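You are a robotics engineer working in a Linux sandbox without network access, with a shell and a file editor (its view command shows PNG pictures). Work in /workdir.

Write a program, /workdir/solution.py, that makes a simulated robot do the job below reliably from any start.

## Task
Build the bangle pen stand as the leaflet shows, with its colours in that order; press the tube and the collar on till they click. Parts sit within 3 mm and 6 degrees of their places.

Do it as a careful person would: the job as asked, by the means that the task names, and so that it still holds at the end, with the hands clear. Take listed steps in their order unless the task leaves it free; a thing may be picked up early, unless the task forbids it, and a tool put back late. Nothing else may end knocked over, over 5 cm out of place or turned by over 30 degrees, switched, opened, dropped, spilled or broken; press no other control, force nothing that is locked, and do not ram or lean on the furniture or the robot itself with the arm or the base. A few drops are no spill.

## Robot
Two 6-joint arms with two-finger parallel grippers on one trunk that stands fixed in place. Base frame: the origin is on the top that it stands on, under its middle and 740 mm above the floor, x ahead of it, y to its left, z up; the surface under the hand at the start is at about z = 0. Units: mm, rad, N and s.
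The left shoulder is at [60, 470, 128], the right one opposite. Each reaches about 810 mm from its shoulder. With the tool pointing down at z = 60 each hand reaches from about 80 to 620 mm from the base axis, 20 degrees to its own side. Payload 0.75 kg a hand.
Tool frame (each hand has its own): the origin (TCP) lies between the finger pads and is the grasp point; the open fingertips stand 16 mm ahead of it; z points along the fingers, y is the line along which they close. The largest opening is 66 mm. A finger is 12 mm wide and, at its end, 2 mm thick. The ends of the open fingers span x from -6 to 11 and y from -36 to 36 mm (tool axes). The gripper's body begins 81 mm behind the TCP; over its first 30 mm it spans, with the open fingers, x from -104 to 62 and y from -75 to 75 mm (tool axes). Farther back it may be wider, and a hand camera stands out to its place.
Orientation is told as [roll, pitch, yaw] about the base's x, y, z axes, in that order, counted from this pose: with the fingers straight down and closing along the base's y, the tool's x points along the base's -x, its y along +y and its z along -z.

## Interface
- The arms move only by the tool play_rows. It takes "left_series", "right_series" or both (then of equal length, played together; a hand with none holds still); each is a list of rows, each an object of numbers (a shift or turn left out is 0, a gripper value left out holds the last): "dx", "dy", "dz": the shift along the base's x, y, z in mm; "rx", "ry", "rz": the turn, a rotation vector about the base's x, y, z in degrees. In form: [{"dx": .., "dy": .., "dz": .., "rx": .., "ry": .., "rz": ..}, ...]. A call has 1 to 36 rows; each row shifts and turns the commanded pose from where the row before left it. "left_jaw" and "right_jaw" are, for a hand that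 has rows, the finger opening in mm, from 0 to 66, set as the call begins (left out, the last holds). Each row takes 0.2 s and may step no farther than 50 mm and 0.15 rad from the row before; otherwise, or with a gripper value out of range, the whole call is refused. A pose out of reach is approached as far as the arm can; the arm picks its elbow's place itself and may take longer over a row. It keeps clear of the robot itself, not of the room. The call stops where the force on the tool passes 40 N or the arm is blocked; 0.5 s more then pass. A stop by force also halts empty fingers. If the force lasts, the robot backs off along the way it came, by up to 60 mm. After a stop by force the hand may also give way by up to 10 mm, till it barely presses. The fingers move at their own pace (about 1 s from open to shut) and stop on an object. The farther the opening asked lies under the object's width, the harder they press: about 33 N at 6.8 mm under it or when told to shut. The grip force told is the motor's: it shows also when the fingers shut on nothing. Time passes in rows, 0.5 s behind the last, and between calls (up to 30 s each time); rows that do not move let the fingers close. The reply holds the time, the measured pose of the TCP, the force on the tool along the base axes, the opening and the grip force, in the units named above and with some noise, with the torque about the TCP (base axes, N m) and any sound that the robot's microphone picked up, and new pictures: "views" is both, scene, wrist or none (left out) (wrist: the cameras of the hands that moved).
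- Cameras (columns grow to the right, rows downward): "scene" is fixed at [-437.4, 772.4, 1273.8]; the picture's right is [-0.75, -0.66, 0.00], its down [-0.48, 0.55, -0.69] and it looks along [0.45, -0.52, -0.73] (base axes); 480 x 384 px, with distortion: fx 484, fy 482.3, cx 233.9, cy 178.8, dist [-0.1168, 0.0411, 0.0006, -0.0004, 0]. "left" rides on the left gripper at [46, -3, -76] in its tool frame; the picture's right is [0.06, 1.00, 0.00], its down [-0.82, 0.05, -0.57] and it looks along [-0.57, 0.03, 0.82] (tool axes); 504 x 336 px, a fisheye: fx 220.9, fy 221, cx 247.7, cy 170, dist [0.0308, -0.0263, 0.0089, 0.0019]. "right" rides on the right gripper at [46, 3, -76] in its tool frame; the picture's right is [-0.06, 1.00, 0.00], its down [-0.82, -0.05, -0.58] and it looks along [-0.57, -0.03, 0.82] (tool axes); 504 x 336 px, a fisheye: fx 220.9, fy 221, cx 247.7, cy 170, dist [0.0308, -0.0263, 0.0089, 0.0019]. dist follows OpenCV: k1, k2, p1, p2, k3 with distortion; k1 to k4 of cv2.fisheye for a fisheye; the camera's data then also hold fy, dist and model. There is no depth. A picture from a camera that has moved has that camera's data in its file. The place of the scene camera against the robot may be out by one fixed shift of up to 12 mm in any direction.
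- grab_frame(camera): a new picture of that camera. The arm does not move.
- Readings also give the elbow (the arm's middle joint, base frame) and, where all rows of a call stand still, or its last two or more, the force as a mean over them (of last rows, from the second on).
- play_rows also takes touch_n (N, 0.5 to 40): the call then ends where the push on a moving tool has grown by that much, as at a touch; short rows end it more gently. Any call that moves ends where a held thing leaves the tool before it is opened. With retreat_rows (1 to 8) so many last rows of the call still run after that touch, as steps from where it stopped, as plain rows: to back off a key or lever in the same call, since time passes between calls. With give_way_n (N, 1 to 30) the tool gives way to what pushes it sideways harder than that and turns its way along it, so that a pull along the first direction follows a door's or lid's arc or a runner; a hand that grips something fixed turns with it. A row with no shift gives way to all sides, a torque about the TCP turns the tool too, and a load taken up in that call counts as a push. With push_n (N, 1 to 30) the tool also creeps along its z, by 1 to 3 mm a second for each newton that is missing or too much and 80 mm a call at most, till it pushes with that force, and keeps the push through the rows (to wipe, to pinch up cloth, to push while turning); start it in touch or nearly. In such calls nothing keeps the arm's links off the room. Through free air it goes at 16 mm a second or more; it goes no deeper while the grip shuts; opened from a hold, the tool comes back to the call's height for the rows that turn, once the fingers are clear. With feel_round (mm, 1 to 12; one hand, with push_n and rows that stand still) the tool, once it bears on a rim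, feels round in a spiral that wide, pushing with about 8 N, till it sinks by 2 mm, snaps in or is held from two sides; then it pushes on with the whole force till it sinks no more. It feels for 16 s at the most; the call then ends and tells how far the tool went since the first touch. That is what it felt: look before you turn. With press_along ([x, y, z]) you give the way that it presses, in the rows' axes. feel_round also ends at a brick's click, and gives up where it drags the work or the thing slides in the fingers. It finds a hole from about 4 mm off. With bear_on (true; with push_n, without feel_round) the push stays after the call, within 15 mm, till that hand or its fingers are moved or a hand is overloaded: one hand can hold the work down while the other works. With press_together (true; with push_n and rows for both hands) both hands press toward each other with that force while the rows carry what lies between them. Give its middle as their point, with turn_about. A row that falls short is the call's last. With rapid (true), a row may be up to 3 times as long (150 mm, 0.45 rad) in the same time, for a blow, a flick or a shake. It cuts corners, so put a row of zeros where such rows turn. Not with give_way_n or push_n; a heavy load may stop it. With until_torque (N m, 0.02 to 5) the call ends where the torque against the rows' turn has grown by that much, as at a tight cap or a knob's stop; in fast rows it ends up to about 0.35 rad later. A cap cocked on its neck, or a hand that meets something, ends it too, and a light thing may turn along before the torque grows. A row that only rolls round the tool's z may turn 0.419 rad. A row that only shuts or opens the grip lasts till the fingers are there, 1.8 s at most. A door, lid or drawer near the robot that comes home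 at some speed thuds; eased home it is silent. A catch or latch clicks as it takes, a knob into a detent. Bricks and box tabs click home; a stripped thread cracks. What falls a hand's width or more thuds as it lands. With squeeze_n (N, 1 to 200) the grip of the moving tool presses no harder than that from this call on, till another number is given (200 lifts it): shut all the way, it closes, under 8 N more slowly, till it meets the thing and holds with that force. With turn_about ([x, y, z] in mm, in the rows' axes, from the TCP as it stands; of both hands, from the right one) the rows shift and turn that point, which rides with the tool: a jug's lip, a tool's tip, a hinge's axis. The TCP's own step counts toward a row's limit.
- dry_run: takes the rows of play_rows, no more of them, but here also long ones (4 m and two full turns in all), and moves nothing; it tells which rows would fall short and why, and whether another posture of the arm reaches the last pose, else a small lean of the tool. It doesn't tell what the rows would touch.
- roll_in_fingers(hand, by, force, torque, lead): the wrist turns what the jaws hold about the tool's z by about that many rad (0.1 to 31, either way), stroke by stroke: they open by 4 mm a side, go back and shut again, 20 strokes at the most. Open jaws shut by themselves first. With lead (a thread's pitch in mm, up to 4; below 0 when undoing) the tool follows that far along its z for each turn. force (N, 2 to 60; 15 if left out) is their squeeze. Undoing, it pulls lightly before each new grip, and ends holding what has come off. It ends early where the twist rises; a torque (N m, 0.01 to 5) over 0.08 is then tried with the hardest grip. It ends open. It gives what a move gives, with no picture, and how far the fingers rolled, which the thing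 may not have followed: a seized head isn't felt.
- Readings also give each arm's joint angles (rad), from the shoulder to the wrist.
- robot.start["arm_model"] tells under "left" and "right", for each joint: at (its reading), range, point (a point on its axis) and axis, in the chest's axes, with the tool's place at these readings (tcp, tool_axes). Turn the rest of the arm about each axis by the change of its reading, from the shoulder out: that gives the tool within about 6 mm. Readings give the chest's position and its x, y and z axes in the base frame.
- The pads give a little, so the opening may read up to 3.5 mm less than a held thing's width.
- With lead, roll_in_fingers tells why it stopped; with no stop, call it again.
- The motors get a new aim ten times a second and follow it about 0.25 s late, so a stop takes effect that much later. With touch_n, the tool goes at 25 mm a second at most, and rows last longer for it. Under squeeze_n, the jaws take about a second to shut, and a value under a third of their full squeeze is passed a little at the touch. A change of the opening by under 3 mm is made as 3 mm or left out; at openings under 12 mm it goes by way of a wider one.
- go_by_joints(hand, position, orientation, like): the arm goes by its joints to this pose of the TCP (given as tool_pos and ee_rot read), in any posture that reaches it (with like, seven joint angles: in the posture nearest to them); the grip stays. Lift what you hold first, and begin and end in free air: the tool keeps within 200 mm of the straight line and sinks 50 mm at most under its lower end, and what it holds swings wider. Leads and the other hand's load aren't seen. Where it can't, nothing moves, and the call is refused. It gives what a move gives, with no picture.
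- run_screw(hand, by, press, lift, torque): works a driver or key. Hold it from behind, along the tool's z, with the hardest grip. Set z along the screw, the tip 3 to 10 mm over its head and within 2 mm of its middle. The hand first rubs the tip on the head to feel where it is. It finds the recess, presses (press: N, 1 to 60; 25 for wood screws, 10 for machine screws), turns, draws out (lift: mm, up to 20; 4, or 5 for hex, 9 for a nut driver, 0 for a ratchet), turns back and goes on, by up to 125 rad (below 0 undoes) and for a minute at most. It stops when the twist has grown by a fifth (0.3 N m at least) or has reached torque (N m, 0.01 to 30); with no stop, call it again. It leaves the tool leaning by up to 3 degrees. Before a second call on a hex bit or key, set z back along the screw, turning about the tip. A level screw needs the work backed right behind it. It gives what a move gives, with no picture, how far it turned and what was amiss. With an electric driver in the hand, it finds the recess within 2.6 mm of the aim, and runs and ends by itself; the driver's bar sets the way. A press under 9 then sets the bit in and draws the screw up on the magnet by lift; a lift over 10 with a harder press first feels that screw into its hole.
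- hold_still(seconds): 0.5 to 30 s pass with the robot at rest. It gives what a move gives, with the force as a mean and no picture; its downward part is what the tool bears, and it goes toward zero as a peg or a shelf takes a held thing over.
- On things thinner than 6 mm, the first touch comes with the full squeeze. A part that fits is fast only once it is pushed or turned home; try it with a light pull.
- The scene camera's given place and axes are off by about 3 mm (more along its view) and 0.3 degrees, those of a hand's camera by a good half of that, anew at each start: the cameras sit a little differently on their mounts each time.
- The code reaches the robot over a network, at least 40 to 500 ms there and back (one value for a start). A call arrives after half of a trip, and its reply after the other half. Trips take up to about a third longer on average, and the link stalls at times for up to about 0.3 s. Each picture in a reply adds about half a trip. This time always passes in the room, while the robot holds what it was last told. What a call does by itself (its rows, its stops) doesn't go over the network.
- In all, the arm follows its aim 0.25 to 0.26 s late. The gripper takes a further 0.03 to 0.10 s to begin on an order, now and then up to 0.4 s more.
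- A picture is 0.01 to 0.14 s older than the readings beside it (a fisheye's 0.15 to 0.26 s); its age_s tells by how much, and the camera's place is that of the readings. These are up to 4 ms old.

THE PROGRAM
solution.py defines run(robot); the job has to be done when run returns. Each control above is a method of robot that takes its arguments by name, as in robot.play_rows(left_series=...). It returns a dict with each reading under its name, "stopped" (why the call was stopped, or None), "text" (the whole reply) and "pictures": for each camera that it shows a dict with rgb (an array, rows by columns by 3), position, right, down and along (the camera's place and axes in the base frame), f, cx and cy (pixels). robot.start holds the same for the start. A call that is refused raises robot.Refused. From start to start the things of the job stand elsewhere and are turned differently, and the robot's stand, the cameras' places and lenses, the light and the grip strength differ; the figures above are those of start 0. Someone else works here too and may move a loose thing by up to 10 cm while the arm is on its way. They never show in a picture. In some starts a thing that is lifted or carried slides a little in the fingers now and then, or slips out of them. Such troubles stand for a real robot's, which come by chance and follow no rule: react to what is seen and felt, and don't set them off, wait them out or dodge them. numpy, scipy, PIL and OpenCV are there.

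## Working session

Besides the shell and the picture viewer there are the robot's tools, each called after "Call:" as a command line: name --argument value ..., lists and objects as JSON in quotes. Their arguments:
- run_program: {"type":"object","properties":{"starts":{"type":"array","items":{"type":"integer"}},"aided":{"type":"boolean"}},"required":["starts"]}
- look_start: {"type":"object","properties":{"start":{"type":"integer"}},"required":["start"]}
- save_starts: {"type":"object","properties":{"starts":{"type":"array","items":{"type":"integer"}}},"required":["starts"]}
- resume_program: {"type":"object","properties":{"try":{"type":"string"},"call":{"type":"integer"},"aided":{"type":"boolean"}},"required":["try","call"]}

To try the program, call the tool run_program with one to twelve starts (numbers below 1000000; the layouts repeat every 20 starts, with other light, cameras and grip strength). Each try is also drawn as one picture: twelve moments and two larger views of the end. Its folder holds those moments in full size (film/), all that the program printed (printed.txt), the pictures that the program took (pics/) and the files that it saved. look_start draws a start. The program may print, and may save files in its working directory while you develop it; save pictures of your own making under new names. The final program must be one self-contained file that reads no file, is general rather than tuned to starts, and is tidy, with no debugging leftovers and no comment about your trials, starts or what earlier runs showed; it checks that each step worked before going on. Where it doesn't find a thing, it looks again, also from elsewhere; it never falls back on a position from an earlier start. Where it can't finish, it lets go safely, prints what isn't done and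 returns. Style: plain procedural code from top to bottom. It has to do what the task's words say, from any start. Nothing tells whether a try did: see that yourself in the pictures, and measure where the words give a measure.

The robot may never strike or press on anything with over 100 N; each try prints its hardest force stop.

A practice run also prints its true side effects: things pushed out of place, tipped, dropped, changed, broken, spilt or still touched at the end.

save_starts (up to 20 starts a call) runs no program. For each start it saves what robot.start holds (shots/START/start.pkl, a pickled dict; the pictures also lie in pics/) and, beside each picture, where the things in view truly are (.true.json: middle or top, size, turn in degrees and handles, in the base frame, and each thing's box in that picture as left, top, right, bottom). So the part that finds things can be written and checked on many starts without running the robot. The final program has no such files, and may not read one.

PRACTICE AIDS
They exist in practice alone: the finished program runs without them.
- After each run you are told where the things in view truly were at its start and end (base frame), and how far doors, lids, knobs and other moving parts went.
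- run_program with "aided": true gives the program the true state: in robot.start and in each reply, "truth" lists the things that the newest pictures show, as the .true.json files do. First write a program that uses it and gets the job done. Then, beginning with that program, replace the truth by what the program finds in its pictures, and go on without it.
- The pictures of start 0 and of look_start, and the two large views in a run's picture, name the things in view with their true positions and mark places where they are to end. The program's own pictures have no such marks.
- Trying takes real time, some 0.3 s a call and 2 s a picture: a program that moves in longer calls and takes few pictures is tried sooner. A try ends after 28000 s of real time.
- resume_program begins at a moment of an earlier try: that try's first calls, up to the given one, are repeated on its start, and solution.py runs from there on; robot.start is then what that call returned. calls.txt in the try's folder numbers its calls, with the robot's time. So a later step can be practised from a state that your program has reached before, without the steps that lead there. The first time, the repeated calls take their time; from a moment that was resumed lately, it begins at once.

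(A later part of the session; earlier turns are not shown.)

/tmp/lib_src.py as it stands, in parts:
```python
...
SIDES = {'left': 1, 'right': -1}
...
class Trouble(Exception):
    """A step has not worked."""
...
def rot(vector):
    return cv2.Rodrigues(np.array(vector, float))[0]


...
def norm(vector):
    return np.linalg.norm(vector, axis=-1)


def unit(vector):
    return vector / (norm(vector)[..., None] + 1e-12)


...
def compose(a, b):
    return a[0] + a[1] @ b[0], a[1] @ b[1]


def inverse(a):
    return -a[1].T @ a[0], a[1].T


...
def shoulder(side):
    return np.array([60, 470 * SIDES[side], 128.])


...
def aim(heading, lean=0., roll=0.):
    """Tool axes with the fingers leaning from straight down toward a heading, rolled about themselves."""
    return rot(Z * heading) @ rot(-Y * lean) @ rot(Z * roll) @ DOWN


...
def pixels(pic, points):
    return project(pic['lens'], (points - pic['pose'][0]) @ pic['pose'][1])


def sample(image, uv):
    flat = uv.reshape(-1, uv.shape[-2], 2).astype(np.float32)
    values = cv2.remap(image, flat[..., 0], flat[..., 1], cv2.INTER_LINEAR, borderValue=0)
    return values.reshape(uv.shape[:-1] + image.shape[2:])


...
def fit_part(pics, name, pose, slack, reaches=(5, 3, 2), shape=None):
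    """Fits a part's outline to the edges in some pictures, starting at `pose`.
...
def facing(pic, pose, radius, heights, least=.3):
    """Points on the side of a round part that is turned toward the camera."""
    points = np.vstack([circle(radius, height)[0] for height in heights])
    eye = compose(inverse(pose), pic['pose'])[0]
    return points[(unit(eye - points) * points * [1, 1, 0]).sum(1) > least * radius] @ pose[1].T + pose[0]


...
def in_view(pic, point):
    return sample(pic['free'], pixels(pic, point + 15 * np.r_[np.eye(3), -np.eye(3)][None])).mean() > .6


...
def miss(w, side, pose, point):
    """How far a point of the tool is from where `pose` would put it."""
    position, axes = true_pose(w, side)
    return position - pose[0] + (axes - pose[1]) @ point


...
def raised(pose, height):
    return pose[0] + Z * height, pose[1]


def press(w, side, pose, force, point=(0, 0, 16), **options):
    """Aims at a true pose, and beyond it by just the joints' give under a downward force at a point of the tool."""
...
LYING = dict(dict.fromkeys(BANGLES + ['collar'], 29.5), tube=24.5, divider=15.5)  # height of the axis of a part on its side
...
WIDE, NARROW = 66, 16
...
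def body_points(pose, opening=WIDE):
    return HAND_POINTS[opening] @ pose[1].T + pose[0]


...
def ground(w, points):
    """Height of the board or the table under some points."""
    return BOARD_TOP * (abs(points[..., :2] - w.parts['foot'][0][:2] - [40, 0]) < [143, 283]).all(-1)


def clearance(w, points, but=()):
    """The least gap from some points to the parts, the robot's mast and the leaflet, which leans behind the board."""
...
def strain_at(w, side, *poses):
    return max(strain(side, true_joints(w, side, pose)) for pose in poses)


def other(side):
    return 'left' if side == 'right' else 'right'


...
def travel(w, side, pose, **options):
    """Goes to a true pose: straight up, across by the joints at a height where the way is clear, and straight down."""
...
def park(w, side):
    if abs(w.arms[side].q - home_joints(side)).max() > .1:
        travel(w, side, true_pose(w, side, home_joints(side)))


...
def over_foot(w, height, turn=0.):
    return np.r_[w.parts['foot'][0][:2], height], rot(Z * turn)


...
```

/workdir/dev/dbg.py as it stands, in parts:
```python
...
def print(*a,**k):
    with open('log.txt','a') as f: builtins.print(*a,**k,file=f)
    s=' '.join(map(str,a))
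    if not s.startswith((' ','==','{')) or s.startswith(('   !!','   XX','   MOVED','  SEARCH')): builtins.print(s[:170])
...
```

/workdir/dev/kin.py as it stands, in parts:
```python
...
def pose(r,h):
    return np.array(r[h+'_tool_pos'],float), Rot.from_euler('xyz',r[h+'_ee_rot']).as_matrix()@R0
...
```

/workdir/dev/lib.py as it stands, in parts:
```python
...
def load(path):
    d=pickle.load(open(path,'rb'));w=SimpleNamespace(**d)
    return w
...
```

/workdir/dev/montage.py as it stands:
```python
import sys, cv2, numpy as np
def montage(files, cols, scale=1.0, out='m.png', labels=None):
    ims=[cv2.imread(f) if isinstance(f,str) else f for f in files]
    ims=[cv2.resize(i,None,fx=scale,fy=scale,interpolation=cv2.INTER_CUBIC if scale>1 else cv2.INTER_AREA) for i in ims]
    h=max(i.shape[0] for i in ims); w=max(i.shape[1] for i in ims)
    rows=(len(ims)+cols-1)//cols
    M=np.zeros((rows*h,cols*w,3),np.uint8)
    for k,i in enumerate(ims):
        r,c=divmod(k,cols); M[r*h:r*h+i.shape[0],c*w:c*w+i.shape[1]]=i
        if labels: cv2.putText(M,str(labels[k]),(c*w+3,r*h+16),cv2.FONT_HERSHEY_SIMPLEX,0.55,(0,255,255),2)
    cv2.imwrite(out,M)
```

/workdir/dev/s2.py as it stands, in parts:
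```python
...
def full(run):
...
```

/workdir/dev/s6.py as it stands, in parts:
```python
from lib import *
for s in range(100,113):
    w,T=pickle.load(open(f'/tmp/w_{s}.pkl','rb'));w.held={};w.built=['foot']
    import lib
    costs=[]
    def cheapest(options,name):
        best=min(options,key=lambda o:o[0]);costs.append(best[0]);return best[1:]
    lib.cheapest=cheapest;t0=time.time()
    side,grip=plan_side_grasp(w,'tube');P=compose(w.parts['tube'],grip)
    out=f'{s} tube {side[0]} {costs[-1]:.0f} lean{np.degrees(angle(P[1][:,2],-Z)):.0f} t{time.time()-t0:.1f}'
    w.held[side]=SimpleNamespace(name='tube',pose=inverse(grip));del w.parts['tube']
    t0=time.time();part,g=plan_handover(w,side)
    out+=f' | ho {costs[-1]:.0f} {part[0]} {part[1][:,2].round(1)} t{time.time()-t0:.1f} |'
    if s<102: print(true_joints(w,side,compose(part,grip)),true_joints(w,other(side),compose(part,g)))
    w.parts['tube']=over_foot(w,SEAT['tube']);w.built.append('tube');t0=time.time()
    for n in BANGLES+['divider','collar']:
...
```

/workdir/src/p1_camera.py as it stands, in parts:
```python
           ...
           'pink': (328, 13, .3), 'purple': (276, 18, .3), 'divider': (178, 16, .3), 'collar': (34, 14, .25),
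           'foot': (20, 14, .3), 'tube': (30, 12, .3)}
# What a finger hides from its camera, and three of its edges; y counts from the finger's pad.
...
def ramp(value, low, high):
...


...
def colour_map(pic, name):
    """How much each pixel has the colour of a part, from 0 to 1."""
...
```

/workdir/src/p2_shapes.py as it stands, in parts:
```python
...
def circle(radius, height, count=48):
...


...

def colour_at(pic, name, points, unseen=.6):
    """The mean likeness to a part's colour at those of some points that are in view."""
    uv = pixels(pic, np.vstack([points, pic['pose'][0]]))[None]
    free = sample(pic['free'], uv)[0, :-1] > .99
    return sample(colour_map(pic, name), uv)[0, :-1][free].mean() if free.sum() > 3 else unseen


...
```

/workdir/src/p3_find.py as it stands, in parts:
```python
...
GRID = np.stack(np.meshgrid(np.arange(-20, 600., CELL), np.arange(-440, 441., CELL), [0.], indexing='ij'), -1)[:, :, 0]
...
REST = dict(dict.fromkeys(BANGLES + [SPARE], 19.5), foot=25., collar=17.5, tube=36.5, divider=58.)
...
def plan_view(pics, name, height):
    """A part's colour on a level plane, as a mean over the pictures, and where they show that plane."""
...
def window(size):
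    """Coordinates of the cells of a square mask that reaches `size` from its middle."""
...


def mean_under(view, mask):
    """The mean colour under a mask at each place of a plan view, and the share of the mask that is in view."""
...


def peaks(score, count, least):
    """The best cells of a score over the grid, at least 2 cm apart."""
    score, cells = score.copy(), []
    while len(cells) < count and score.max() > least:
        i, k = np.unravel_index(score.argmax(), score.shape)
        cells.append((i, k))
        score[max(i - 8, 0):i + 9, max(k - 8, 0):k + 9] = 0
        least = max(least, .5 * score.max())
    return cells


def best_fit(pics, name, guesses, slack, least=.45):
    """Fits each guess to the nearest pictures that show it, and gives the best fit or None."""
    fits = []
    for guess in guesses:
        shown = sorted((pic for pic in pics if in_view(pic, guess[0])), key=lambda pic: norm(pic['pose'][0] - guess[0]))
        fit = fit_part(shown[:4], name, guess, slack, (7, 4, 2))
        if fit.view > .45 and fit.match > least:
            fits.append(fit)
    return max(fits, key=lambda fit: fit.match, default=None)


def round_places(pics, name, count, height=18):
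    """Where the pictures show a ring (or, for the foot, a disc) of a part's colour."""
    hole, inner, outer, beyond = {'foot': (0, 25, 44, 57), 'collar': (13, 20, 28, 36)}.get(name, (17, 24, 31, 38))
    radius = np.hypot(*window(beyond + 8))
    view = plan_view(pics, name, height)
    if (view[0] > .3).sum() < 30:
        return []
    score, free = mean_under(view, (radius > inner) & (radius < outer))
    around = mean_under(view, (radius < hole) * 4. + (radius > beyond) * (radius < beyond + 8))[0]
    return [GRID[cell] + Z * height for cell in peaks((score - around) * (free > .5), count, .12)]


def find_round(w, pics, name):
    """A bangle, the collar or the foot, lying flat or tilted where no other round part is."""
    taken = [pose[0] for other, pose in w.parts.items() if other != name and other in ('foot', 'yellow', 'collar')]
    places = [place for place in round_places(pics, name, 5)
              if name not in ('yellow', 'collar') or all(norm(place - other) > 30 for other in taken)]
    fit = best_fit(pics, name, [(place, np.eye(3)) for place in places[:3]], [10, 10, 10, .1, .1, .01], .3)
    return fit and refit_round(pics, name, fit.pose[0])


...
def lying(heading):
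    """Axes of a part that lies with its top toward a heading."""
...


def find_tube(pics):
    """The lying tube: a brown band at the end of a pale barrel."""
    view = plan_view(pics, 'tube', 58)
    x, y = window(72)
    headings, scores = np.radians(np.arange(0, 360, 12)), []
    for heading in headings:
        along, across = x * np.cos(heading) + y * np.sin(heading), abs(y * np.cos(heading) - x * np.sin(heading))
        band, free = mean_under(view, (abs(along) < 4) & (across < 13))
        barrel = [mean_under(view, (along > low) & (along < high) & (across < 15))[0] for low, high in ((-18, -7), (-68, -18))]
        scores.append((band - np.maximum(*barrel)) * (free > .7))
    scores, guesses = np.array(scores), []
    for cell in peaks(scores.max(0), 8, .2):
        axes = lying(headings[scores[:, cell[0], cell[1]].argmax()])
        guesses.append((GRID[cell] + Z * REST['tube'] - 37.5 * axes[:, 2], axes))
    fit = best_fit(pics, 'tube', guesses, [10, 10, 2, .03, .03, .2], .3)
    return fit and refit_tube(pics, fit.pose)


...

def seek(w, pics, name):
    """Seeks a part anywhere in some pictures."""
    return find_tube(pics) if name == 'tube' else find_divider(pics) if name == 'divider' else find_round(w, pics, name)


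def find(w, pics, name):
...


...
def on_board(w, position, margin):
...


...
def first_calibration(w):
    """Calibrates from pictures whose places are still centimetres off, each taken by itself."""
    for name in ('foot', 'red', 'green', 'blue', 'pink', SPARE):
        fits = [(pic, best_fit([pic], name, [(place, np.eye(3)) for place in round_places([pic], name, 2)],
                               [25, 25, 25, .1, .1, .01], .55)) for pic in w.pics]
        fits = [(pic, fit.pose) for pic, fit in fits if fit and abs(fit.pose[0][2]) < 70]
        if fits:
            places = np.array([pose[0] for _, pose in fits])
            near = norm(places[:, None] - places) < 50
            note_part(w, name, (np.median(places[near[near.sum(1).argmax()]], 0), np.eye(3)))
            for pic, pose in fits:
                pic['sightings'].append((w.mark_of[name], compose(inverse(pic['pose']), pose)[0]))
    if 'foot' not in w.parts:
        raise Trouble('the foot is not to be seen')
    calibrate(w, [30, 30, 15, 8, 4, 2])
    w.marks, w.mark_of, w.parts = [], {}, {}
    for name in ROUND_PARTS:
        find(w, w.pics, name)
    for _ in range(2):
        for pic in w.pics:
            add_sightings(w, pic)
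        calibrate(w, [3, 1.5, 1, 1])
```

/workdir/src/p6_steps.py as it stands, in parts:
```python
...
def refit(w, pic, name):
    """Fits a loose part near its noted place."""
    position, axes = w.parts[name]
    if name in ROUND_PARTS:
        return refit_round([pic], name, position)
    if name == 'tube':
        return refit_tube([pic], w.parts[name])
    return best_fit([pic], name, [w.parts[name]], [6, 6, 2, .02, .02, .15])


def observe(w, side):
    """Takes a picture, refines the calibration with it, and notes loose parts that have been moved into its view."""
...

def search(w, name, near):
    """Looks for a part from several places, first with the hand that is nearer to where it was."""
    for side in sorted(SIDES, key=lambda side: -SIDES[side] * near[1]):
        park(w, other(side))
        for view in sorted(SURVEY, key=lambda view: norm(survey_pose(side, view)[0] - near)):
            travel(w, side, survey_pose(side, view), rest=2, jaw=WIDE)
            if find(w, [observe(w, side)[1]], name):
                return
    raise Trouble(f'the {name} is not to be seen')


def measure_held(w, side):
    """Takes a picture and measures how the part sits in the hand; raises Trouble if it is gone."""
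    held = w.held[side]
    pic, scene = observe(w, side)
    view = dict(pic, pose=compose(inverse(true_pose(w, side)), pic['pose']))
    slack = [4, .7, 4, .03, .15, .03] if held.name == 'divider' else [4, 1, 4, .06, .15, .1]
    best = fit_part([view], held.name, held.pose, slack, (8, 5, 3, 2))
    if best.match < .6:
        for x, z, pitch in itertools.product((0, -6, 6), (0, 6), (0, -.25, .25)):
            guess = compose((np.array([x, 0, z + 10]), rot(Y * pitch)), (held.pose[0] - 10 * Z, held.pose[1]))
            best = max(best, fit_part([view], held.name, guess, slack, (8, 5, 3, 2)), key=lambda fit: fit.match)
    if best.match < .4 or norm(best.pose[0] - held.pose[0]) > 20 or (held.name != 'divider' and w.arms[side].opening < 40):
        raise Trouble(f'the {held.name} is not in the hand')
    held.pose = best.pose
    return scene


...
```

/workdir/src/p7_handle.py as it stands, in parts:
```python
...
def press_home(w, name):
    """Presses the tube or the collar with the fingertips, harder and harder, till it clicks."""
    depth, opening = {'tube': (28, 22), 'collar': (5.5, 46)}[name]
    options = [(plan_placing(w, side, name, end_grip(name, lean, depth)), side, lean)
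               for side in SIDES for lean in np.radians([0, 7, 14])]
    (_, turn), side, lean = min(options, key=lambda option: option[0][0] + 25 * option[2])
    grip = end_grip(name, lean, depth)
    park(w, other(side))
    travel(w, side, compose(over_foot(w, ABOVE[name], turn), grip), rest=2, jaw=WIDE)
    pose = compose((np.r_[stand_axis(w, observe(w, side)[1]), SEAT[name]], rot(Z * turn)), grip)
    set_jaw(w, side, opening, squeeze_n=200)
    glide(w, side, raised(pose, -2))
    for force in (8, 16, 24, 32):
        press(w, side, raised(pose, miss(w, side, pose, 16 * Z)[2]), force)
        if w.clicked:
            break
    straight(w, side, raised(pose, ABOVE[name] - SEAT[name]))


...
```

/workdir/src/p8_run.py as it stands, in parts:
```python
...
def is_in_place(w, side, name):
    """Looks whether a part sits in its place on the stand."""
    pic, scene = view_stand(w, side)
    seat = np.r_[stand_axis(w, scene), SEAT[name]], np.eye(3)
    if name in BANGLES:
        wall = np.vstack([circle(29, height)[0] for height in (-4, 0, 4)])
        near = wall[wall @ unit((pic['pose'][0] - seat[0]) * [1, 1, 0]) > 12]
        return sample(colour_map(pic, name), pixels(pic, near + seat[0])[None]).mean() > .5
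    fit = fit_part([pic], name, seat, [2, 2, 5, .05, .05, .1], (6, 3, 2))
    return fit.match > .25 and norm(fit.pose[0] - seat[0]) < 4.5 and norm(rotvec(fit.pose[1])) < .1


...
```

View /workdir/m.png

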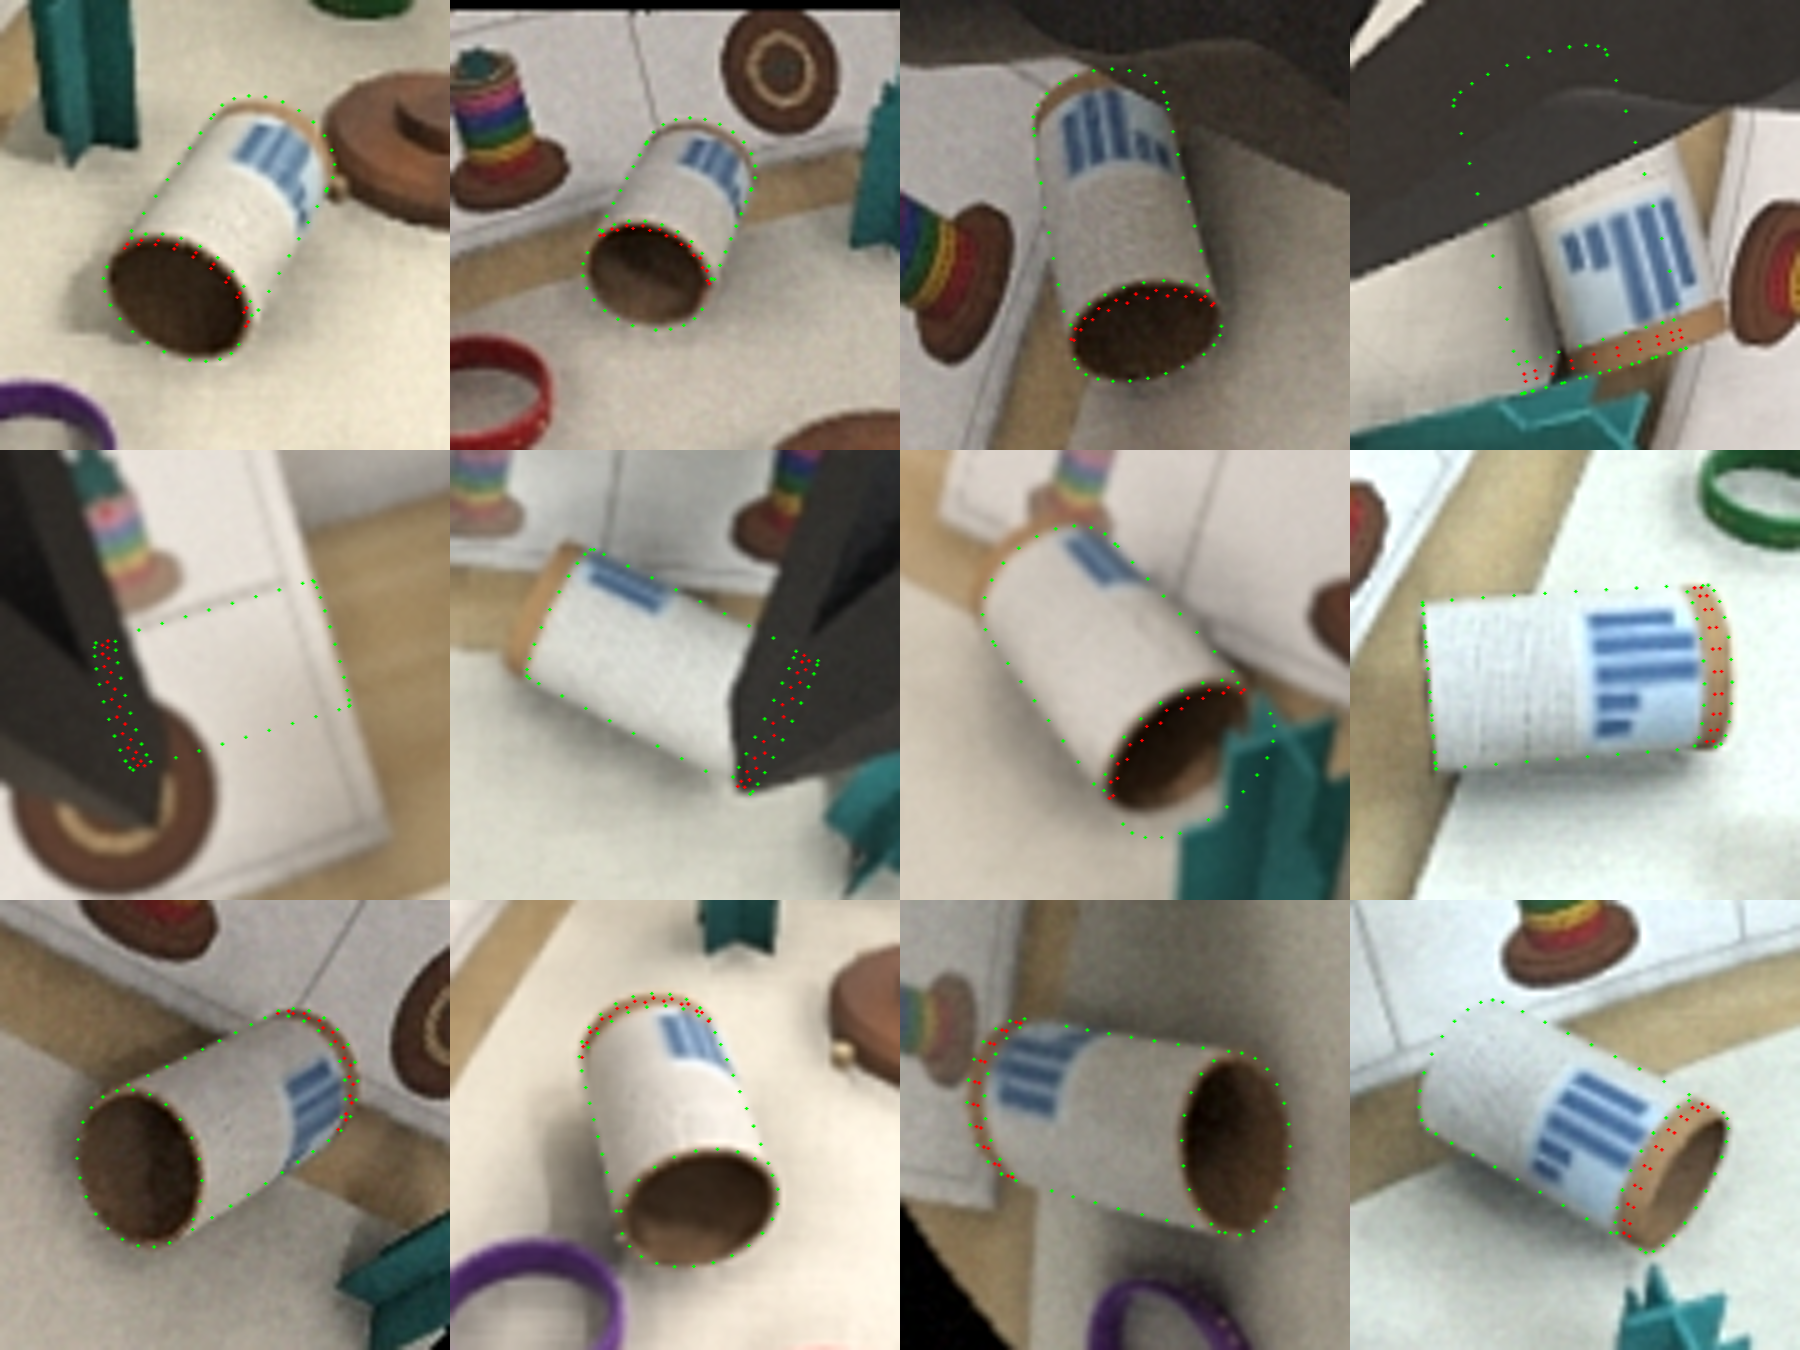

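```bash
cd /workdir && cat > dev/s12.py <<'E'
from lib import *
def med(p,pts):
    if len(pts)<4: return np.full(5,np.nan)
    uv=pixels(p,pts)[None];k=sample(p['free'],uv)[0]>.99
    if k.sum()<4: return np.full(5,np.nan)
    return np.r_[np.median(sample(p['rgb'],uv)[0][k],0),np.median(sample(p['hue'].astype(np.float32),uv)[0][k])*2,np.median(sample(p['saturation'],uv)[0][k])]
def one(s):
    cv2.setNumThreads(1)
    w,T=pickle.load(open(f'/tmp/w_{s}.pkl','rb'));true=w.parts['tube'];out=[]
    for i,p in enumerate(w.pics):
        if in_view(p,true[0]):
          for flip in (0,1):
            g=(true[0]-8*flip*true[1][:,2],rot(Z*np.pi*flip)@true[1])
            f=fit_part([p],'tube',g,[6,6,.7,.01,.01,.15],(7,4,2))
            if f.view>.55:
                a=med(p,facing(p,f.pose,24.5,(37,39),.3));b=med(p,facing(p,f.pose,24.5,(-34,-20,-5),.3))
                out.append((s,i,flip,f.match,np.log(a[0]/a[2])-np.log(b[0]/b[2]),a[0]/b[0],a[3],a[4],b[4],norm(p['pose'][0]-f.pose[0])))
    return out
if __name__=='__main__':
    from multiprocessing import Pool
    A=np.array(sum(Pool(2).map(one,range(100,113)),[]),float)
    for k in (0,1):
        B=A[A[:,2]==k];print(k,len(B))
        for j,n in enumerate(['match','warm','bright','hue','sat','barrel sat']): print('  ',n,np.nanpercentile(B[:,3+j],[0,3,10,25,50,75,90,97,100]))
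    print(A[(A[:,2]==1)&(A[:,3]>.6)&(A[:,4]>.2)])
E
cd dev && time python3 s12.py
```

```text
0 115
   match [0.48 0.56 0.68 0.78 0.82 0.88 0.91 0.94 0.99]
   warm [-0.89  0.18  0.33  0.45  0.49  0.54  0.56  0.58  0.62]
   bright [0.18 0.57 0.68 0.78 0.82 0.86 0.89 0.95 2.11]
   hue [ 26.18  26.81  28.    29.32  30.    30.34  31.23 104.76 185.44]
   sat [0.06 0.16 0.23 0.31 0.37 0.39 0.41 0.43 0.6 ]
   barrel sat [0.01 0.01 0.02 0.03 0.04 0.05 0.07 0.12 0.24]
1 115
   match [0.25 0.32 0.41 0.49 0.57 0.64 0.71 0.75 0.88]
   warm [-0.15 -0.02  0.02  0.06  0.16  0.3   0.49  0.63  1.03]
   bright [0.17 0.4  0.48 0.73 0.96 1.16 1.29 1.47 2.71]
   hue [ 25.78  26.6   28.05  34.    47.67 214.32 229.64 239.71 269.63]
   sat [0.01 0.01 0.03 0.04 0.07 0.18 0.29 0.37 0.42]
   barrel sat [0.01 0.02 0.03 0.04 0.08 0.14 0.19 0.27 0.47]
[[100.     7.     1.     0.73   0.54   0.49  27.28   0.41   0.03 274.83]
 [100.     8.     1.     0.76   0.55   0.56  28.     0.39   0.04 262.93]
 [100.    10.     1.     0.65   1.03   2.11  28.     0.3    0.47 564.01]
 [100.    12.     1.     0.65   0.63   0.73  27.97   0.32   0.1  555.87]
 [101.     7.     1.     0.66   0.37   0.75  36.69   0.28   0.04 241.86]
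 [101.     8.     1.     0.62   0.63   0.84  34.     0.32   0.24 252.7 ]
 [103.     3.     1.     0.64   0.2    1.16 136.21   0.05   0.17 375.66]
 [103.     5.     1.     0.61   0.54   0.44  30.08   0.28   0.14 390.63]
 [105.     9.     1.     0.68   0.42   0.4   29.94   0.3    0.03 353.32]
 [105.    10.     1.     0.72   0.22   0.41  29.25   0.23   0.06 407.64]
 [105.    14.     1.     0.65   0.42   0.65  34.4    0.26   0.03 272.55]
 [109.     5.     1.     0.61   0.56   0.68  29.06   0.13   0.16 376.95]
 [110.     5.     1.     0.61   0.21   0.89  25.78   0.1    0.14 390.33]
 [110.     6.     1.     0.67   0.49   0.51  28.     0.36   0.04 310.97]
 [111.    14.     1.     0.72   1.     0.17  28.65   0.42   0.04 319.95]]
real	0m3.946s
user	0m5.929s
sys	0m0.712s
```

```bash
cd /workdir && grep -h -A8 "checkpoint press_tube" runs/016*/printed.txt | cut -c1-150; python3 - <<'E'
def sub(f,a,b,n=1):
    s=open(f).read();assert s.count(a)>=1,(f,a);open(f,'w').write(s.replace(a,b,n))
def cut(f,a,b,new):
    s=open(f).read();i=s.index(a);j=s.index(b,i) if b else len(s);open(f,'w').write(s[:i]+new+s[j:])
sub('src/p1_camera.py',"'tube': (30, 12, .3)","'tube': (30, 12, .25)")
cut('src/p2_shapes.py','def colour_at(',None,'''def seen_at(pic, image, points):
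    """The values of an image at those of some points that the picture shows."""
    uv = pixels(pic, np.vstack([points, pic['pose'][0]]))[None]
    return sample(image, uv)[0, :-1][sample(pic['free'], uv)[0, :-1] > .99]


def tube_likeness(pic, pose):
    """Whether a picture shows the brown band, the pale barrel and the brown inside where a pose puts them."""
    places = [facing(pic, pose, 24.5, (-34, -20, -5), .15), facing(pic, pose, 24.5, (37, 39), .15)]
    places += [np.vstack([circle(radius, end, 12)[0] for radius in (8, 16)]) @ pose[1].T + pose[0] for end in (-42, 42)
               if unit(compose(inverse(pose), pic['pose'])[0] - end * Z)[2] * np.sign(end) > .25]
    colours = [seen_at(pic, pic['rgb'], points) for points in places]
    if min(len(colour) for colour in colours[:2]) < 4:
        return .5
    barrel, *browns = (np.median(colour, 0) + 1 for colour in colours if len(colour) > 3)
    warmth = min(np.log(brown[0] / brown[2] * barrel[2] / barrel[0]) for brown in browns)
    return ramp(warmth, .1, .33) * ramp(browns[0][0] / barrel[0], .35, .6)
''')
f='src/p3_find.py'
sub(f,"""        if fit.view > .45 and fit.match > least:""","""        if name == 'tube' and fit.match > least:
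            fit.match *= .5 + .5 * np.median([tube_likeness(pic, fit.pose) for pic in shown[:4]])
        if fit.view > .45 and fit.match > least:""")
cut(f,'def find_tube(','def seek(','''def find_tube(w, pics):
    """The tube, lying (a brown band at the end of a pale barrel) or standing (a brown disc high up)."""
    view = plan_view(pics, 'tube', 58)
    x, y = window(72)
    headings, scores = np.radians(np.arange(0, 360, 12)), []
    for heading in headings:
        along, across = x * np.cos(heading) + y * np.sin(heading), abs(y * np.cos(heading) - x * np.sin(heading))
        band, free = mean_under(view, (abs(along) < 4) & (across < 13))
        barrel = [mean_under(view, (along > low) & (along < high) & (across < 15))[0] for low, high in ((-18, -7), (-68, -18))]
        scores.append((band - np.maximum(*barrel)) * (free > .7))
    scores, guesses = np.array(scores), []
    for cell in peaks(w, scores.max(0), 8, .2):
        axes = lying(headings[scores[:, cell[0], cell[1]].argmax()])
        guesses.append((GRID[cell] + Z * REST['tube'] - 37.5 * axes[:, 2], axes))
    fit = best_fit(pics, 'tube', guesses, [10, 10, 2, .03, .03, .2], .2)
    fits = [fit and refit_tube(w, pics, fit.pose)]
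    fits += [refit_tube(w, pics, (place - 42 * Z, np.eye(3))) for place in round_places(w, pics, 'tube', 2, 98)]
    return max(filter(None, fits), key=lambda fit: fit.match, default=None)


def refit_tube(w, pics, pose):
    """The best fit near a pose, trying a lying tube's band at either end. It rests flat unless it clearly doesn't."""
    position, axes = pose
    if axes[2, 2] > .7:
        return best_fit(pics, 'tube', [pose], [6, 6, 8, .05, .05, .01], .55)
    axes = lying(np.arctan2(axes[1, 2], axes[0, 2]))
    position = np.r_[position[:2], ground(w, position) + LYING['tube']]
    guesses = [(position + axes @ [0, aside, back], rot(Z * turn) @ axes)
               for aside in (0, -6, 6) for back, turn in ((0, 0), (-8, np.pi))]
    flat = best_fit(pics, 'tube', guesses, [6, 6, .7, .01, .01, .15], .55)
    if flat and (flat.match > .75 or on_board(w, position, 25)):
        return flat
    loose = best_fit(pics, 'tube', guesses[:2] + [pose], [6, 6, 6, .15, .15, .15], .6)
    return loose if loose and (not flat or loose.match > flat.match + .08) else flat


def find_divider(w, pics):
    """The standing divider: its colour at several heights over one place."""
    disc = np.hypot(*window(6)) < 6
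    score = np.mean([mean_under(plan_view(pics, 'divider', height), disc)[0] for height in (20, 55, 95)], 0)
    guesses = [(GRID[cell] + Z * REST['divider'], rot(Z * yaw))
               for cell in peaks(w, score, 2, .5) for yaw in np.radians([0, 22, 45, 67])]
    return best_fit(pics, 'divider', guesses, [10, 10, 2, .02, .02, .3])


''')
sub(f,"return find_tube(pics) if name == 'tube' else find_divider(pics) if","return find_tube(w, pics) if name == 'tube' else find_divider(w, pics) if")
sub(f,'''def peaks(score, count, least):
    """The best cells of a score over the grid, at least 2 cm apart."""
    score, cells = score.copy(), []
''','''def peaks(w, score, count, least):
    """The best cells of a score over the grid, at least 2 cm apart and in front of the leaflet."""
    score, cells = score * (GRID[..., 0] < (w.parts['foot'][0][0] + 235 if 'foot' in w.parts else np.inf)), []
''')
sub(f,"def round_places(pics, name, count, height=18):","def round_places(w, pics, name, count, height=18):")
sub(f,"""    \"\"\"Where the pictures show a ring (or, for the foot, a disc) of a part's colour.\"\"\"
    hole, inner, outer, beyond = {'foot': (0, 25, 44, 57), 'collar': (13, 20, 28, 36)}.get(name, (17, 24, 31, 38))
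""","""    \"\"\"Where the pictures show a ring or a disc of a part's colour at some height.\"\"\"
    radii = {'foot': (0, 25, 44, 57), 'collar': (13, 20, 28, 36), 'tube': (0, 0, 22, 31)}
    hole, inner, outer, beyond = radii.get(name, (17, 24, 31, 38))
""")
sub(f,"peaks((score - around)","peaks(w, (score - around)")
sub(f,"round_places(pics, name, 5)","round_places(w, pics, name, 5)")
sub(f,"round_places([pic], name, 2)","round_places(w, [pic], name, 2)")
f='src/p6_steps.py'
sub(f,"refit_tube([pic], w.parts[name])","refit_tube(w, [pic], w.parts[name])")
cut(f,'def search(','def measure_held(','''def look_at(w, point, distance=150):
    """Takes a picture of a point from above it, with the hand that gets there more easily; None if neither does."""
    options = []
    for side, lean, back in itertools.product(SIDES, np.radians([0, 15, 30, 45]), (0, 50)):
        toward = unit((point - shoulder(side)) * [1, 1, 0])
        axes = aim(np.arctan2(toward[1], toward[0]), lean)
        pose = point - back * toward - distance * axes[:, 2], axes
        gap = clearance(w, body_points(pose))
        options.append((strain_at(w, side, pose) + 10 * lean + back / 10 + max(40 - gap, 0) + 100 * (gap < 15), side, pose))
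    cost, side, pose = min(options, key=lambda option: option[0])
    if cost < 100:
        park(w, other(side))
        travel(w, side, pose, rest=2, jaw=WIDE)
        return observe(w, side)[1]


def search(w, name, near):
    """Looks for a part over the board and around it, beginning near to where it was."""
    places = [over_foot(w, 30)[0] + [x, y, 0] for x in (-190, -80, 30, 140) for y in (-360, -240, -120, 0, 120, 240, 360)]
    for place in [np.r_[near[:2], 30]] + sorted(places, key=lambda place: norm(place - near)):
        scene = look_at(w, place, 170)
        if scene and find(w, [scene], name):
            return
    raise Trouble(f'the {name} is not to be seen')


''')
f='src/p7_handle.py'
sub(f,'''        press(w, side, raised(pose, miss(w, side, pose, 16 * Z)[2]), force)
        if w.clicked:
            break
''','''        height = miss(w, side, pose, 16 * Z)[2]
        if w.clicked or height < -8 or press(w, side, raised(pose, height), force):
            break
''')
f='src/p8_run.py'
sub(f,'''        wall = np.vstack([circle(29, height)[0] for height in (-4, 0, 4)])
        near = wall[wall @ unit((pic['pose'][0] - seat[0]) * [1, 1, 0]) > 12]
        return sample(colour_map(pic, name), pixels(pic, near + seat[0])[None]).mean() > .5
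    fit = fit_part([pic], name, seat, [2, 2, 5, .05, .05, .1], (6, 3, 2))
    return fit.match > .25 and''','''        return seen_at(pic, colour_map(pic, name), facing(pic, seat, 29, (-4, 0, 4), .2)).mean() > .5
    fit = fit_part([pic], name, seat, [2, 2, 5, .05, .05, .1], (6, 3, 2))
    return fit.match > .45 and''')
E
cat > dev/s10.py <<'E'
from lib import *
import lib
def one(s):
    cv2.setNumThreads(1)
    w,T=pickle.load(open(f'/tmp/w_{s}.pkl','rb'))
    true=w.parts['tube'];out=[]
    for i,p in [(-1,w.pics)]+[(i,[p]) for i,p in enumerate(w.pics) if i%2==s%2]:
        f=find_tube(w,p)
        if f:
            ok=norm(f.pose[0]-true[0])<12 and f.pose[1][:,2]@true[1][:,2]>.95
            out.append((s,i,ok,f.match,norm(f.pose[0]-true[0]),norm(p[0]['pose'][0]-f.pose[0]),f.pose[1][2,2]))
    return out
if __name__=='__main__':
    from multiprocessing import Pool
    A=np.array(sum(Pool(2).map(one,range(100,113)),[]),float)
    print(A[A[:,1]<0][:,[0,2,3,4]].T);print(A[A[:,2]==0]);print((A[:,2]==1).sum())
E
cd dev && time python3 s10.py
```

```text
== checkpoint press_tube call 61 t 172.4
   axis [-0.7  0.1]
   [72] glide True [ 0.6 -0.7  2.3]
   !![73] None | heard: snap
   press 8 [73] tcp [304.2  43.6 109.2] lag [ 2.4 -0.8  3.4] F [-1.3, 0.5, 12.7] w 21.1 0.1
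== checkpoint red call 74 t 197.0
  reach left red lean 0
  [76] refit red ('[324.  160.   19.2] ax[-0.1  0.1 57.3]', array([ 0.2,  0.2, -0.3]), 0.82, 0.99) ([323.0, 157.0, 20.0], 0, -19.0, [12.0, 27.0])
  [78] refit red ('[323.8 160.1  19.7] ax[-0.1  0.2 57.3]', array([-0.1,  0.2,  0.1]), 0.67, 0.99) ([323.0, 157.0, 20.0], 0, -19.0, [12.0, 27.0])
[[100.   101.   102.   103.   104.   105.   107.   108.   109.   111.   112.  ]
 [  1.     1.     1.     1.     1.     1.     1.     1.     1.     1.     1.  ]
 [  0.82   0.88   0.8    0.8    0.8    0.8    0.84   0.75   0.78   0.79   0.88]
 [  0.5    0.29   0.87   0.45   1.95   0.16   0.34   0.27   0.75   0.5    0.53]]
[[107.     5.     0.     0.56 133.21 472.07   0.99]]
37
real	1m34.453s
user	2m58.867s
sys	0m0.988s
```

```bash
cd /workdir && sed -i 's/\[6, 6, 8, .05, .05, .01\], .55)/[6, 6, 8, .05, .05, .01], .62)/' src/p3_find.py && cat > dev/s13.py <<'E'
from lib import *
import lib
for s in (106,110):
    w,T=pickle.load(open(f'/tmp/w_{s}.pkl','rb'));true=w.parts['tube'];print(s,true[0],true[1][:,2])
    bf=best_fit
    def spy(pics,name,guesses,slack,least=.45):
        for g in guesses:
            shown = sorted((pic for pic in pics if in_view(pic, g[0])), key=lambda pic: norm(pic['pose'][0] - g[0]))
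            f=fit_part(shown[:4], name, g, slack, (7, 4, 2));print('  ',g[0],g[1][:,2],'->',f.pose[0],f.pose[1][:,2],'%.2f %.2f'%(f.match,f.view),np.array([tube_likeness(p,f.pose) for p in shown[:4]]))
        print();return bf(pics,name,guesses,slack,least)
    lib.best_fit=spy;find_tube(w,w.pics);lib.best_fit=bf
E
cd dev && python3 s13.py | cut -c1-170
```

```text
106 [476.76  26.25  37.54] [ 0.7  -0.71  0.01]
   [ 541.08 -472.29   36.5 ] [0.1  0.99 0.  ] -> [ 549.84 -492.72   33.95] [ 0.14  0.99 -0.03] 0.16 0.92 [0. 0.]
   [338.92 472.29  36.5 ] [-0.1  -0.99  0.  ] -> [339.17 469.94  38.54] [-0.03 -1.    0.03] 0.13 0.88 [0. 0. 0. 0.]
   [308.58 472.29  36.5 ] [ 0.1  -0.99  0.  ] -> [308.8  470.57  35.08] [ 0.05 -1.    0.06] 0.12 0.90 [0.  0.  0.  0.5]
   [ 518.92 -474.79   36.5 ] [-0.1   0.99  0.  ] -> [ 510.94 -483.24   38.88] [-0.09  1.   -0.02] 0.20 0.73 [0. 0. 0.]
   [533.92 472.29  36.5 ] [-0.1  -0.99  0.  ] -> [530.46 466.69  36.37] [ 0.14 -0.99  0.01] 0.15 0.63 [0.]
   [388.92 474.79  36.5 ] [-0.1  -0.99  0.  ] -> [389.35 475.51  37.71] [-0.12 -0.99 -0.02] 0.09 0.85 [0. 0. 0. 0.]
   [ 466.08 -474.79   36.5 ] [0.1  0.99 0.  ] -> [ 465.54 -463.89   38.77] [-0.2   0.98  0.04] 0.13 0.73 [0.   0.   0.23 0.  ]
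   [411.42 472.29  36.5 ] [-0.1  -0.99  0.  ] -> [409.87 467.74  42.29] [-0.1  -0.99  0.04] 0.14 0.77 [0. 0. 0. 0.]

   [ 510.  -112.5   56. ] [0. 0. 1.] -> [ 513.13 -115.24   52.58] [-0.02  0.05  1.  ] 0.26 0.87 [0.07 0.11 0.   1.  ]

   [165.  342.5  56. ] [0. 0. 1.] -> [165.41 342.04  53.22] [-0.03 -0.    1.  ] 0.15 0.77 [0. 0. 0. 0.]

110 [383.85  59.14  36.42] [ 0.42 -0.91 -0.01]
   [518.92 474.79  36.5 ] [-0.1  -0.99  0.  ] -> [520.28 497.68  37.73] [-0.2  -0.98 -0.01] 0.18 0.99 [1.]
   [ 551.25 -160.02   36.5 ] [-0.5  -0.87  0.  ] -> [ 557.2  -158.04   30.24] [-0.47 -0.88  0.02] 0.11 0.82 [0.23 0.   0.43 0.  ]
   [ 528.58 -472.29   36.5 ] [0.1  0.99 0.  ] -> [ 521.22 -470.59   35.63] [ 0.08  1.   -0.  ] 0.11 0.66 [0.]
   [ 478.58 -474.79   36.5 ] [0.1  0.99 0.  ] -> [ 475.94 -479.84   36.39] [ 0.05  1.   -0.  ] 0.04 0.82 [0.]
   [ 348.58 -474.79   36.5 ] [0.1  0.99 0.  ] -> [ 352.94 -476.68   35.68] [-0.08  1.   -0.03] 0.04 0.95 [0. 0. 0. 0.]
   [346.42 474.79  36.5 ] [-0.1  -0.99  0.  ] -> [347.26 478.99  39.47] [-0.09 -0.99  0.05] 0.13 0.90 [0.   0.99 0.99 0.34]
   [313.58 474.79  36.5 ] [ 0.1  -0.99  0.  ] -> [311.97 480.76  35.88] [ 0.01 -1.    0.07] 0.11 0.93 [0.   0.8  0.48 0.96]
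   [298.92 474.79  36.5 ] [-0.1  -0.99  0.  ] -> [302.82 486.34  32.49] [-0.11 -0.99  0.06] 0.10 0.90 [0.07 0.95 0.89 0.91]

   [ 487.5 -210.    56. ] [0. 0. 1.] -> [ 488.3  -210.79   52.54] [-0.07  0.01  1.  ] 0.18 0.85 [0. 0. 0. 0.]

   [532.5 405.   56. ] [0. 0. 1.] -> [533.51 398.75  60.86] [-0.03  0.01  1.  ] 0.07 0.84 [0. 0.]
```

```bash
cd /workdir && python3 - <<'E'
def sub(f,a,b,n=1):
    s=open(f).read();assert s.count(a)>=1,(f,a);open(f,'w').write(s.replace(a,b,n))
f='src/p3_find.py'
sub(f,'''        band, free = mean_under(view, (abs(along) < 4) & (across < 13))
        barrel = [mean_under(view, (along > low) & (along < high) & (across < 15))[0] for low, high in ((-18, -7), (-68, -18))]
        scores.append((band - np.maximum(*barrel)) * (free > .7))
''','''        barrel = [(along > low) & (along < high) & (across < 15) for low, high in ((-18, -7), (-68, -18))]
        scores.append(contrast(view, (abs(along) < 4) & (across < 13), *barrel))
''')
sub(f,'''    score, free = mean_under(view, (radius > inner) & (radius < outer))
    around = mean_under(view, (radius < hole) * 4. + (radius > beyond) * (radius < beyond + 8))[0]
    return [GRID[cell] + Z * height for cell in peaks(w, (score - around) * (free > .5), count, .12)]
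''','''    score = contrast(view, (radius > inner) & (radius < outer), (radius < hole) * 4. + (radius > beyond) * (radius < beyond + 8))
    return [GRID[cell] + Z * height for cell in peaks(w, score, count, .12)]
''')
sub(f,'''def peaks(''','''def contrast(view, mask, *surroundings):
    """How much more colour a plan view shows under a mask than under each of some others."""
    colour, free = mean_under(view, mask)
    others = [mean_under(view, around) for around in surroundings]
    return np.min([(colour - other) * share for other, share in others], 0) * (free > .55)


def peaks(''')
E
cd dev && time python3 s10.py; time python3 s1.py 0 13 | cut -c1-200
```

```text
[[100.   101.   102.   103.   104.   105.   106.   107.   108.   109.   110.   111.   112.  ]
 [  1.     1.     1.     1.     1.     1.     1.     1.     1.     1.     1.     1.     1.  ]
 [  0.83   0.88   0.8    0.8    0.8    0.8    0.8    0.84   0.75   0.78   0.86   0.79   0.88]
 [  0.53   0.29   0.87   0.45   1.95   0.16   0.28   0.34   0.27   0.75   0.2    0.58   0.53]]
[[100.     4.     0.     0.56 109.27 357.14  -0.  ]
 [104.     0.     0.     0.59  75.62 322.36  -0.  ]]
39
100 t9+3 yaw-0.1 off[1. 3.]  foo 0.3,-0.0 red 0.4,-0.2 yel 0.7,-1.2(14/12) gre 0.5,-0.2 blu 0.8,-0.3(14/13) pin 0.4,-0.3 pur 0.4,-0.2 col 0.1,-0.4 tub 0.5,0.3 div 0.2,0.6 n58 0.83 0.91
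101 t11+4 yaw0.3 off[-4. -3.]  foo 0.2,-0.0 red 0.0,-0.3 yel 0.2,-2.6 gre 0.2,-0.3 blu 0.7,-0.5(19/19) pin 0.3,-1.5(17/17) pur 0.2,-0.2 col 0.3,-0.2 tub 0.2,0.7 div 0.4,0.5 n41 0.87 0.87
102 t9+3 yaw0.1 off[-2. -0.]  foo 0.2,0.0 red 0.2,-0.3 yel 0.3,-1.8 gre 0.3,-0.2 blu 0.6,-0.4(15/15) pin 0.5,0.2(17/16) pur 0.5,-0.2 col 0.1,-0.3 tub 0.5,1.1 div 0.5,0.9 n53 0.80 0.96
103 t10+3 yaw-0.1 off[8. 2.]  foo 0.3,-0.0 red 0.3,-0.2 yel 0.3,-1.4 gre 0.7,-0.2 blu 0.3,-0.2 pin 0.2,0.2(14/12) pur 0.4,-0.3 col 0.6,-0.3 tub 0.8,-0.7 div 0.6,-0.1 n57 0.79 0.93
104 t8+3 yaw0.2 off[-0. -2.]  foo 0.1,-0.0 red 0.4,-0.2 yel 0.5,-1.3(18/17) gre 0.5,-0.3 blu 0.5,-0.3 pin 0.8,-0.0(16/18) pur 0.7,-0.2 col 0.7,-0.3 tub 0.8,-0.0 div 1.0,0.7 n47 0.81 0.91
105 t9+4 yaw-0.3 off[4. 3.]  foo 0.2,-0.0 red 0.1,-0.3 yel 0.3,-2.5(14/14) gre 0.1,-0.3 blu 0.1,-1.1 pin 0.9,-2.0(14/12) pur 0.3,-0.2 col 0.3,-0.2 tub 0.4,1.2 div 0.2,0.9 n53 0.80 0.85
106 t10+3 yaw0.6 off[ 9. -2.]  foo 0.4,-0.1 red 0.3,-0.1 yel 0.6,-2.4(5/0) gre 0.3,-0.3 blu 0.3,-1.9(12/12) pin 0.6,-1.3(21/19) pur 0.4,-0.2 col 0.4,-0.3 tub 0.7,1.0 div 0.7,1.0 n59 0.80 0.95
107 t10+3 yaw-0.3 off[1. 3.]  foo 0.3,0.0 red 0.4,-0.2 yel 0.3,-0.4 gre 0.4,-0.2 blu 0.5,-0.2 pin 0.4,-0.2 pur 0.3,-0.2 col 0.1,-0.3 tub 0.6,-0.1 div 0.7,0.2 n51 0.84 0.90
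108 t7+3 yaw-0.4 off[0. 3.]  foo 0.0,-0.0 red 0.9,-0.3 yel 0.8,-1.5 gre 0.4,-0.2 blu 0.9,0.0(15/15) pin 0.7,0.5(16/16) pur 0.7,-0.3 col 0.7,-0.2 tub 0.5,-0.8 div 1.0,-0.2 n55 0.75 0.84
109 t7+2 yaw0.5 off[-6. -5.]  foo 0.2,0.0 red 0.5,-0.2 yel 0.2,-1.0(17/17) gre 0.3,-0.3 blu 1.0,2.2(21/21) pin 0.9,-0.5(22/22) pur 0.5,-0.2 col 0.5,-0.3 tub 0.5,-1.0 div 0.1,0.7 n49 0.77 0.87
110 t8+2 yaw0.3 off[-4. -2.]  foo 0.2,-0.0 red 0.4,-0.2 yel 0.6,-1.0(23/22) gre 0.4,-0.2 blu 1.1,0.3(16/16) pin 0.3,-0.3 pur 0.3,-0.2 col 0.4,-0.4 tub 0.2,-0.4 div 0.4,0.6 n53 0.87 0.90
111 t6+2 yaw0.1 off[3. 0.]  foo 0.2,0.0 red 0.0,-0.3 yel 0.7,-2.1(11/12) gre 0.0,-0.2 blu 0.1,-0.9(22/21) pin 0.3,-0.4 pur 0.2,-0.2 col 0.1,-0.2 tub 0.2,0.3 div 0.6,1.0 n54 0.79 0.75
112 t6+2 yaw0.2 off[ 6. -0.]  foo 0.2,-0.0 red 0.7,-0.2 yel 0.4,-1.9 gre 0.7,-0.3 blu 0.6,0.1(22/22) pin 0.9,0.3(18/17) pur 0.5,-0.3 col 0.5,-0.3 tub 0.6,-0.1 div 0.5,0.8 n58 0.89 0.91
real	1m35.522s
user	2m58.465s
sys	0m1.218s

real	1m17.330s
user	2m26.621s
sys	0m1.378s
```

```bash
cd /workdir/dev && time python3 s6.py | cut -c1-250
```

```text
[1.02 0.28 1.68 0.06 0.6  0.01] [ 0.72  0.42  1.53  0.99  1.09 -0.28]
100 tube l 6 lean0 t0.4 | ho 5 [340.   0. 130.] [ 0.4 -0.7  0.6] t0.9 | red l 0/0 yel r 4/7 gre r 4/7 blu l 0/0 pin r 3/7 div l 1/0 col r 4/7 4.2
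[ 0.89  0.65  1.3   0.93  1.57 -1.67] [ 1.31  0.08  1.83 -0.24  0.63  0.97]
101 tube l 1 lean0 t0.4 | ho 6 [220.   0. 130.] [-0.3 -0.5  0.8] t0.9 | red l 0/0 yel r 1/0 gre r 0/0 blu l 1/0 pin r 4/7 div l 1/0 col r 0/0 5.2
102 tube l 9 lean15 t0.3 | ho 6 [220.   0. 130.] [ 0.  -0.6  0.8] t0.9 | red l 0/0 yel l 1/0 gre r 3/7 blu l 0/0 pin r 5/7 div l 6/7 col r 4/7 4.3
103 tube l 0 lean0 t0.3 | ho 5 [340.   0. 130.] [ 0.4 -0.7  0.6] t0.8 | red l 6/14 yel r 0/0 gre r 0/0 blu r 3/7 pin r 0/0 div r 6/7 col r 1/0 4.0
104 tube l 1 lean0 t0.4 | ho 6 [220.   0. 130.] [-0.3 -0.5  0.8] t0.9 | red l 0/0 yel l 8/14 gre r 1/0 blu r 0/0 pin r 10/21 div r 3/0 col r 0/0 5.2
105 tube r 6 lean15 t0.3 | ho 9 [340.   0. 130.] [0.4 0.7 0.6] t0.8 | red l 0/0 yel l 4/7 gre r 0/0 blu l 0/0 pin r 0/0 div l 2/0 col r 0/0 5.0
106 tube l 4 lean15 t0.3 | ho 5 [220.   0. 130.] [ 0.5 -0.8  0.3] t0.9 | red l 0/0 yel l 1/0 gre r 3/7 blu r 4/7 pin l 1/0 div r 7/14 col r 4/7 4.5
107 tube l 3 lean15 t0.3 | ho 5 [220.   0. 130.] [-0.3 -0.5  0.8] t0.9 | red l 6/14 yel r 0/0 gre r 3/0 blu r 0/0 pin r 0/0 div r 1/0 col r 1/0 4.1
108 tube l 3 lean15 t0.4 | ho 6 [340.   0. 170.] [-0.3 -0.5  0.8] t0.8 | red l 0/0 yel l 1/0 gre r 1/0 blu l 4/7 pin r 4/7 div l 0/0 col r 3/0 5.0
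109 tube l 1 lean0 t0.4 | ho 5 [340.   0. 130.] [ 0.4 -0.7  0.6] t0.8 | red l 1/0 yel l 7/14 gre r 0/0 blu l 7/14 pin r 5/7 div l 0/0 col r 2/0 4.6
110 tube l 1 lean0 t0.3 | ho 5 [340.   0. 130.] [-0.3 -0.5  0.8] t0.9 | red l 6/14 yel r 4/7 gre r 0/0 blu r 1/0 pin r 0/0 div r 0/0 col r 0/0 3.3
111 tube l 5 lean15 t0.3 | ho 5 [220.   0. 130.] [-0.3 -0.5  0.8] t0.7 | red l 0/0 yel r 0/0 gre r 0/0 blu l 1/0 pin r 0/0 div r 3/7 col r 0/0 3.0
112 tube l 19 lean15 t0.2 | ho 6 [340.   0. 130.] [-0.3 -0.5  0.8] t0.7 | red l 0/0 yel l 0/0 gre r 3/7 blu l 1/0 pin r 4/7 div l 1/0 col r 4/7 2.3
real	1m10.707s
user	1m10.428s
sys	0m0.428s
```

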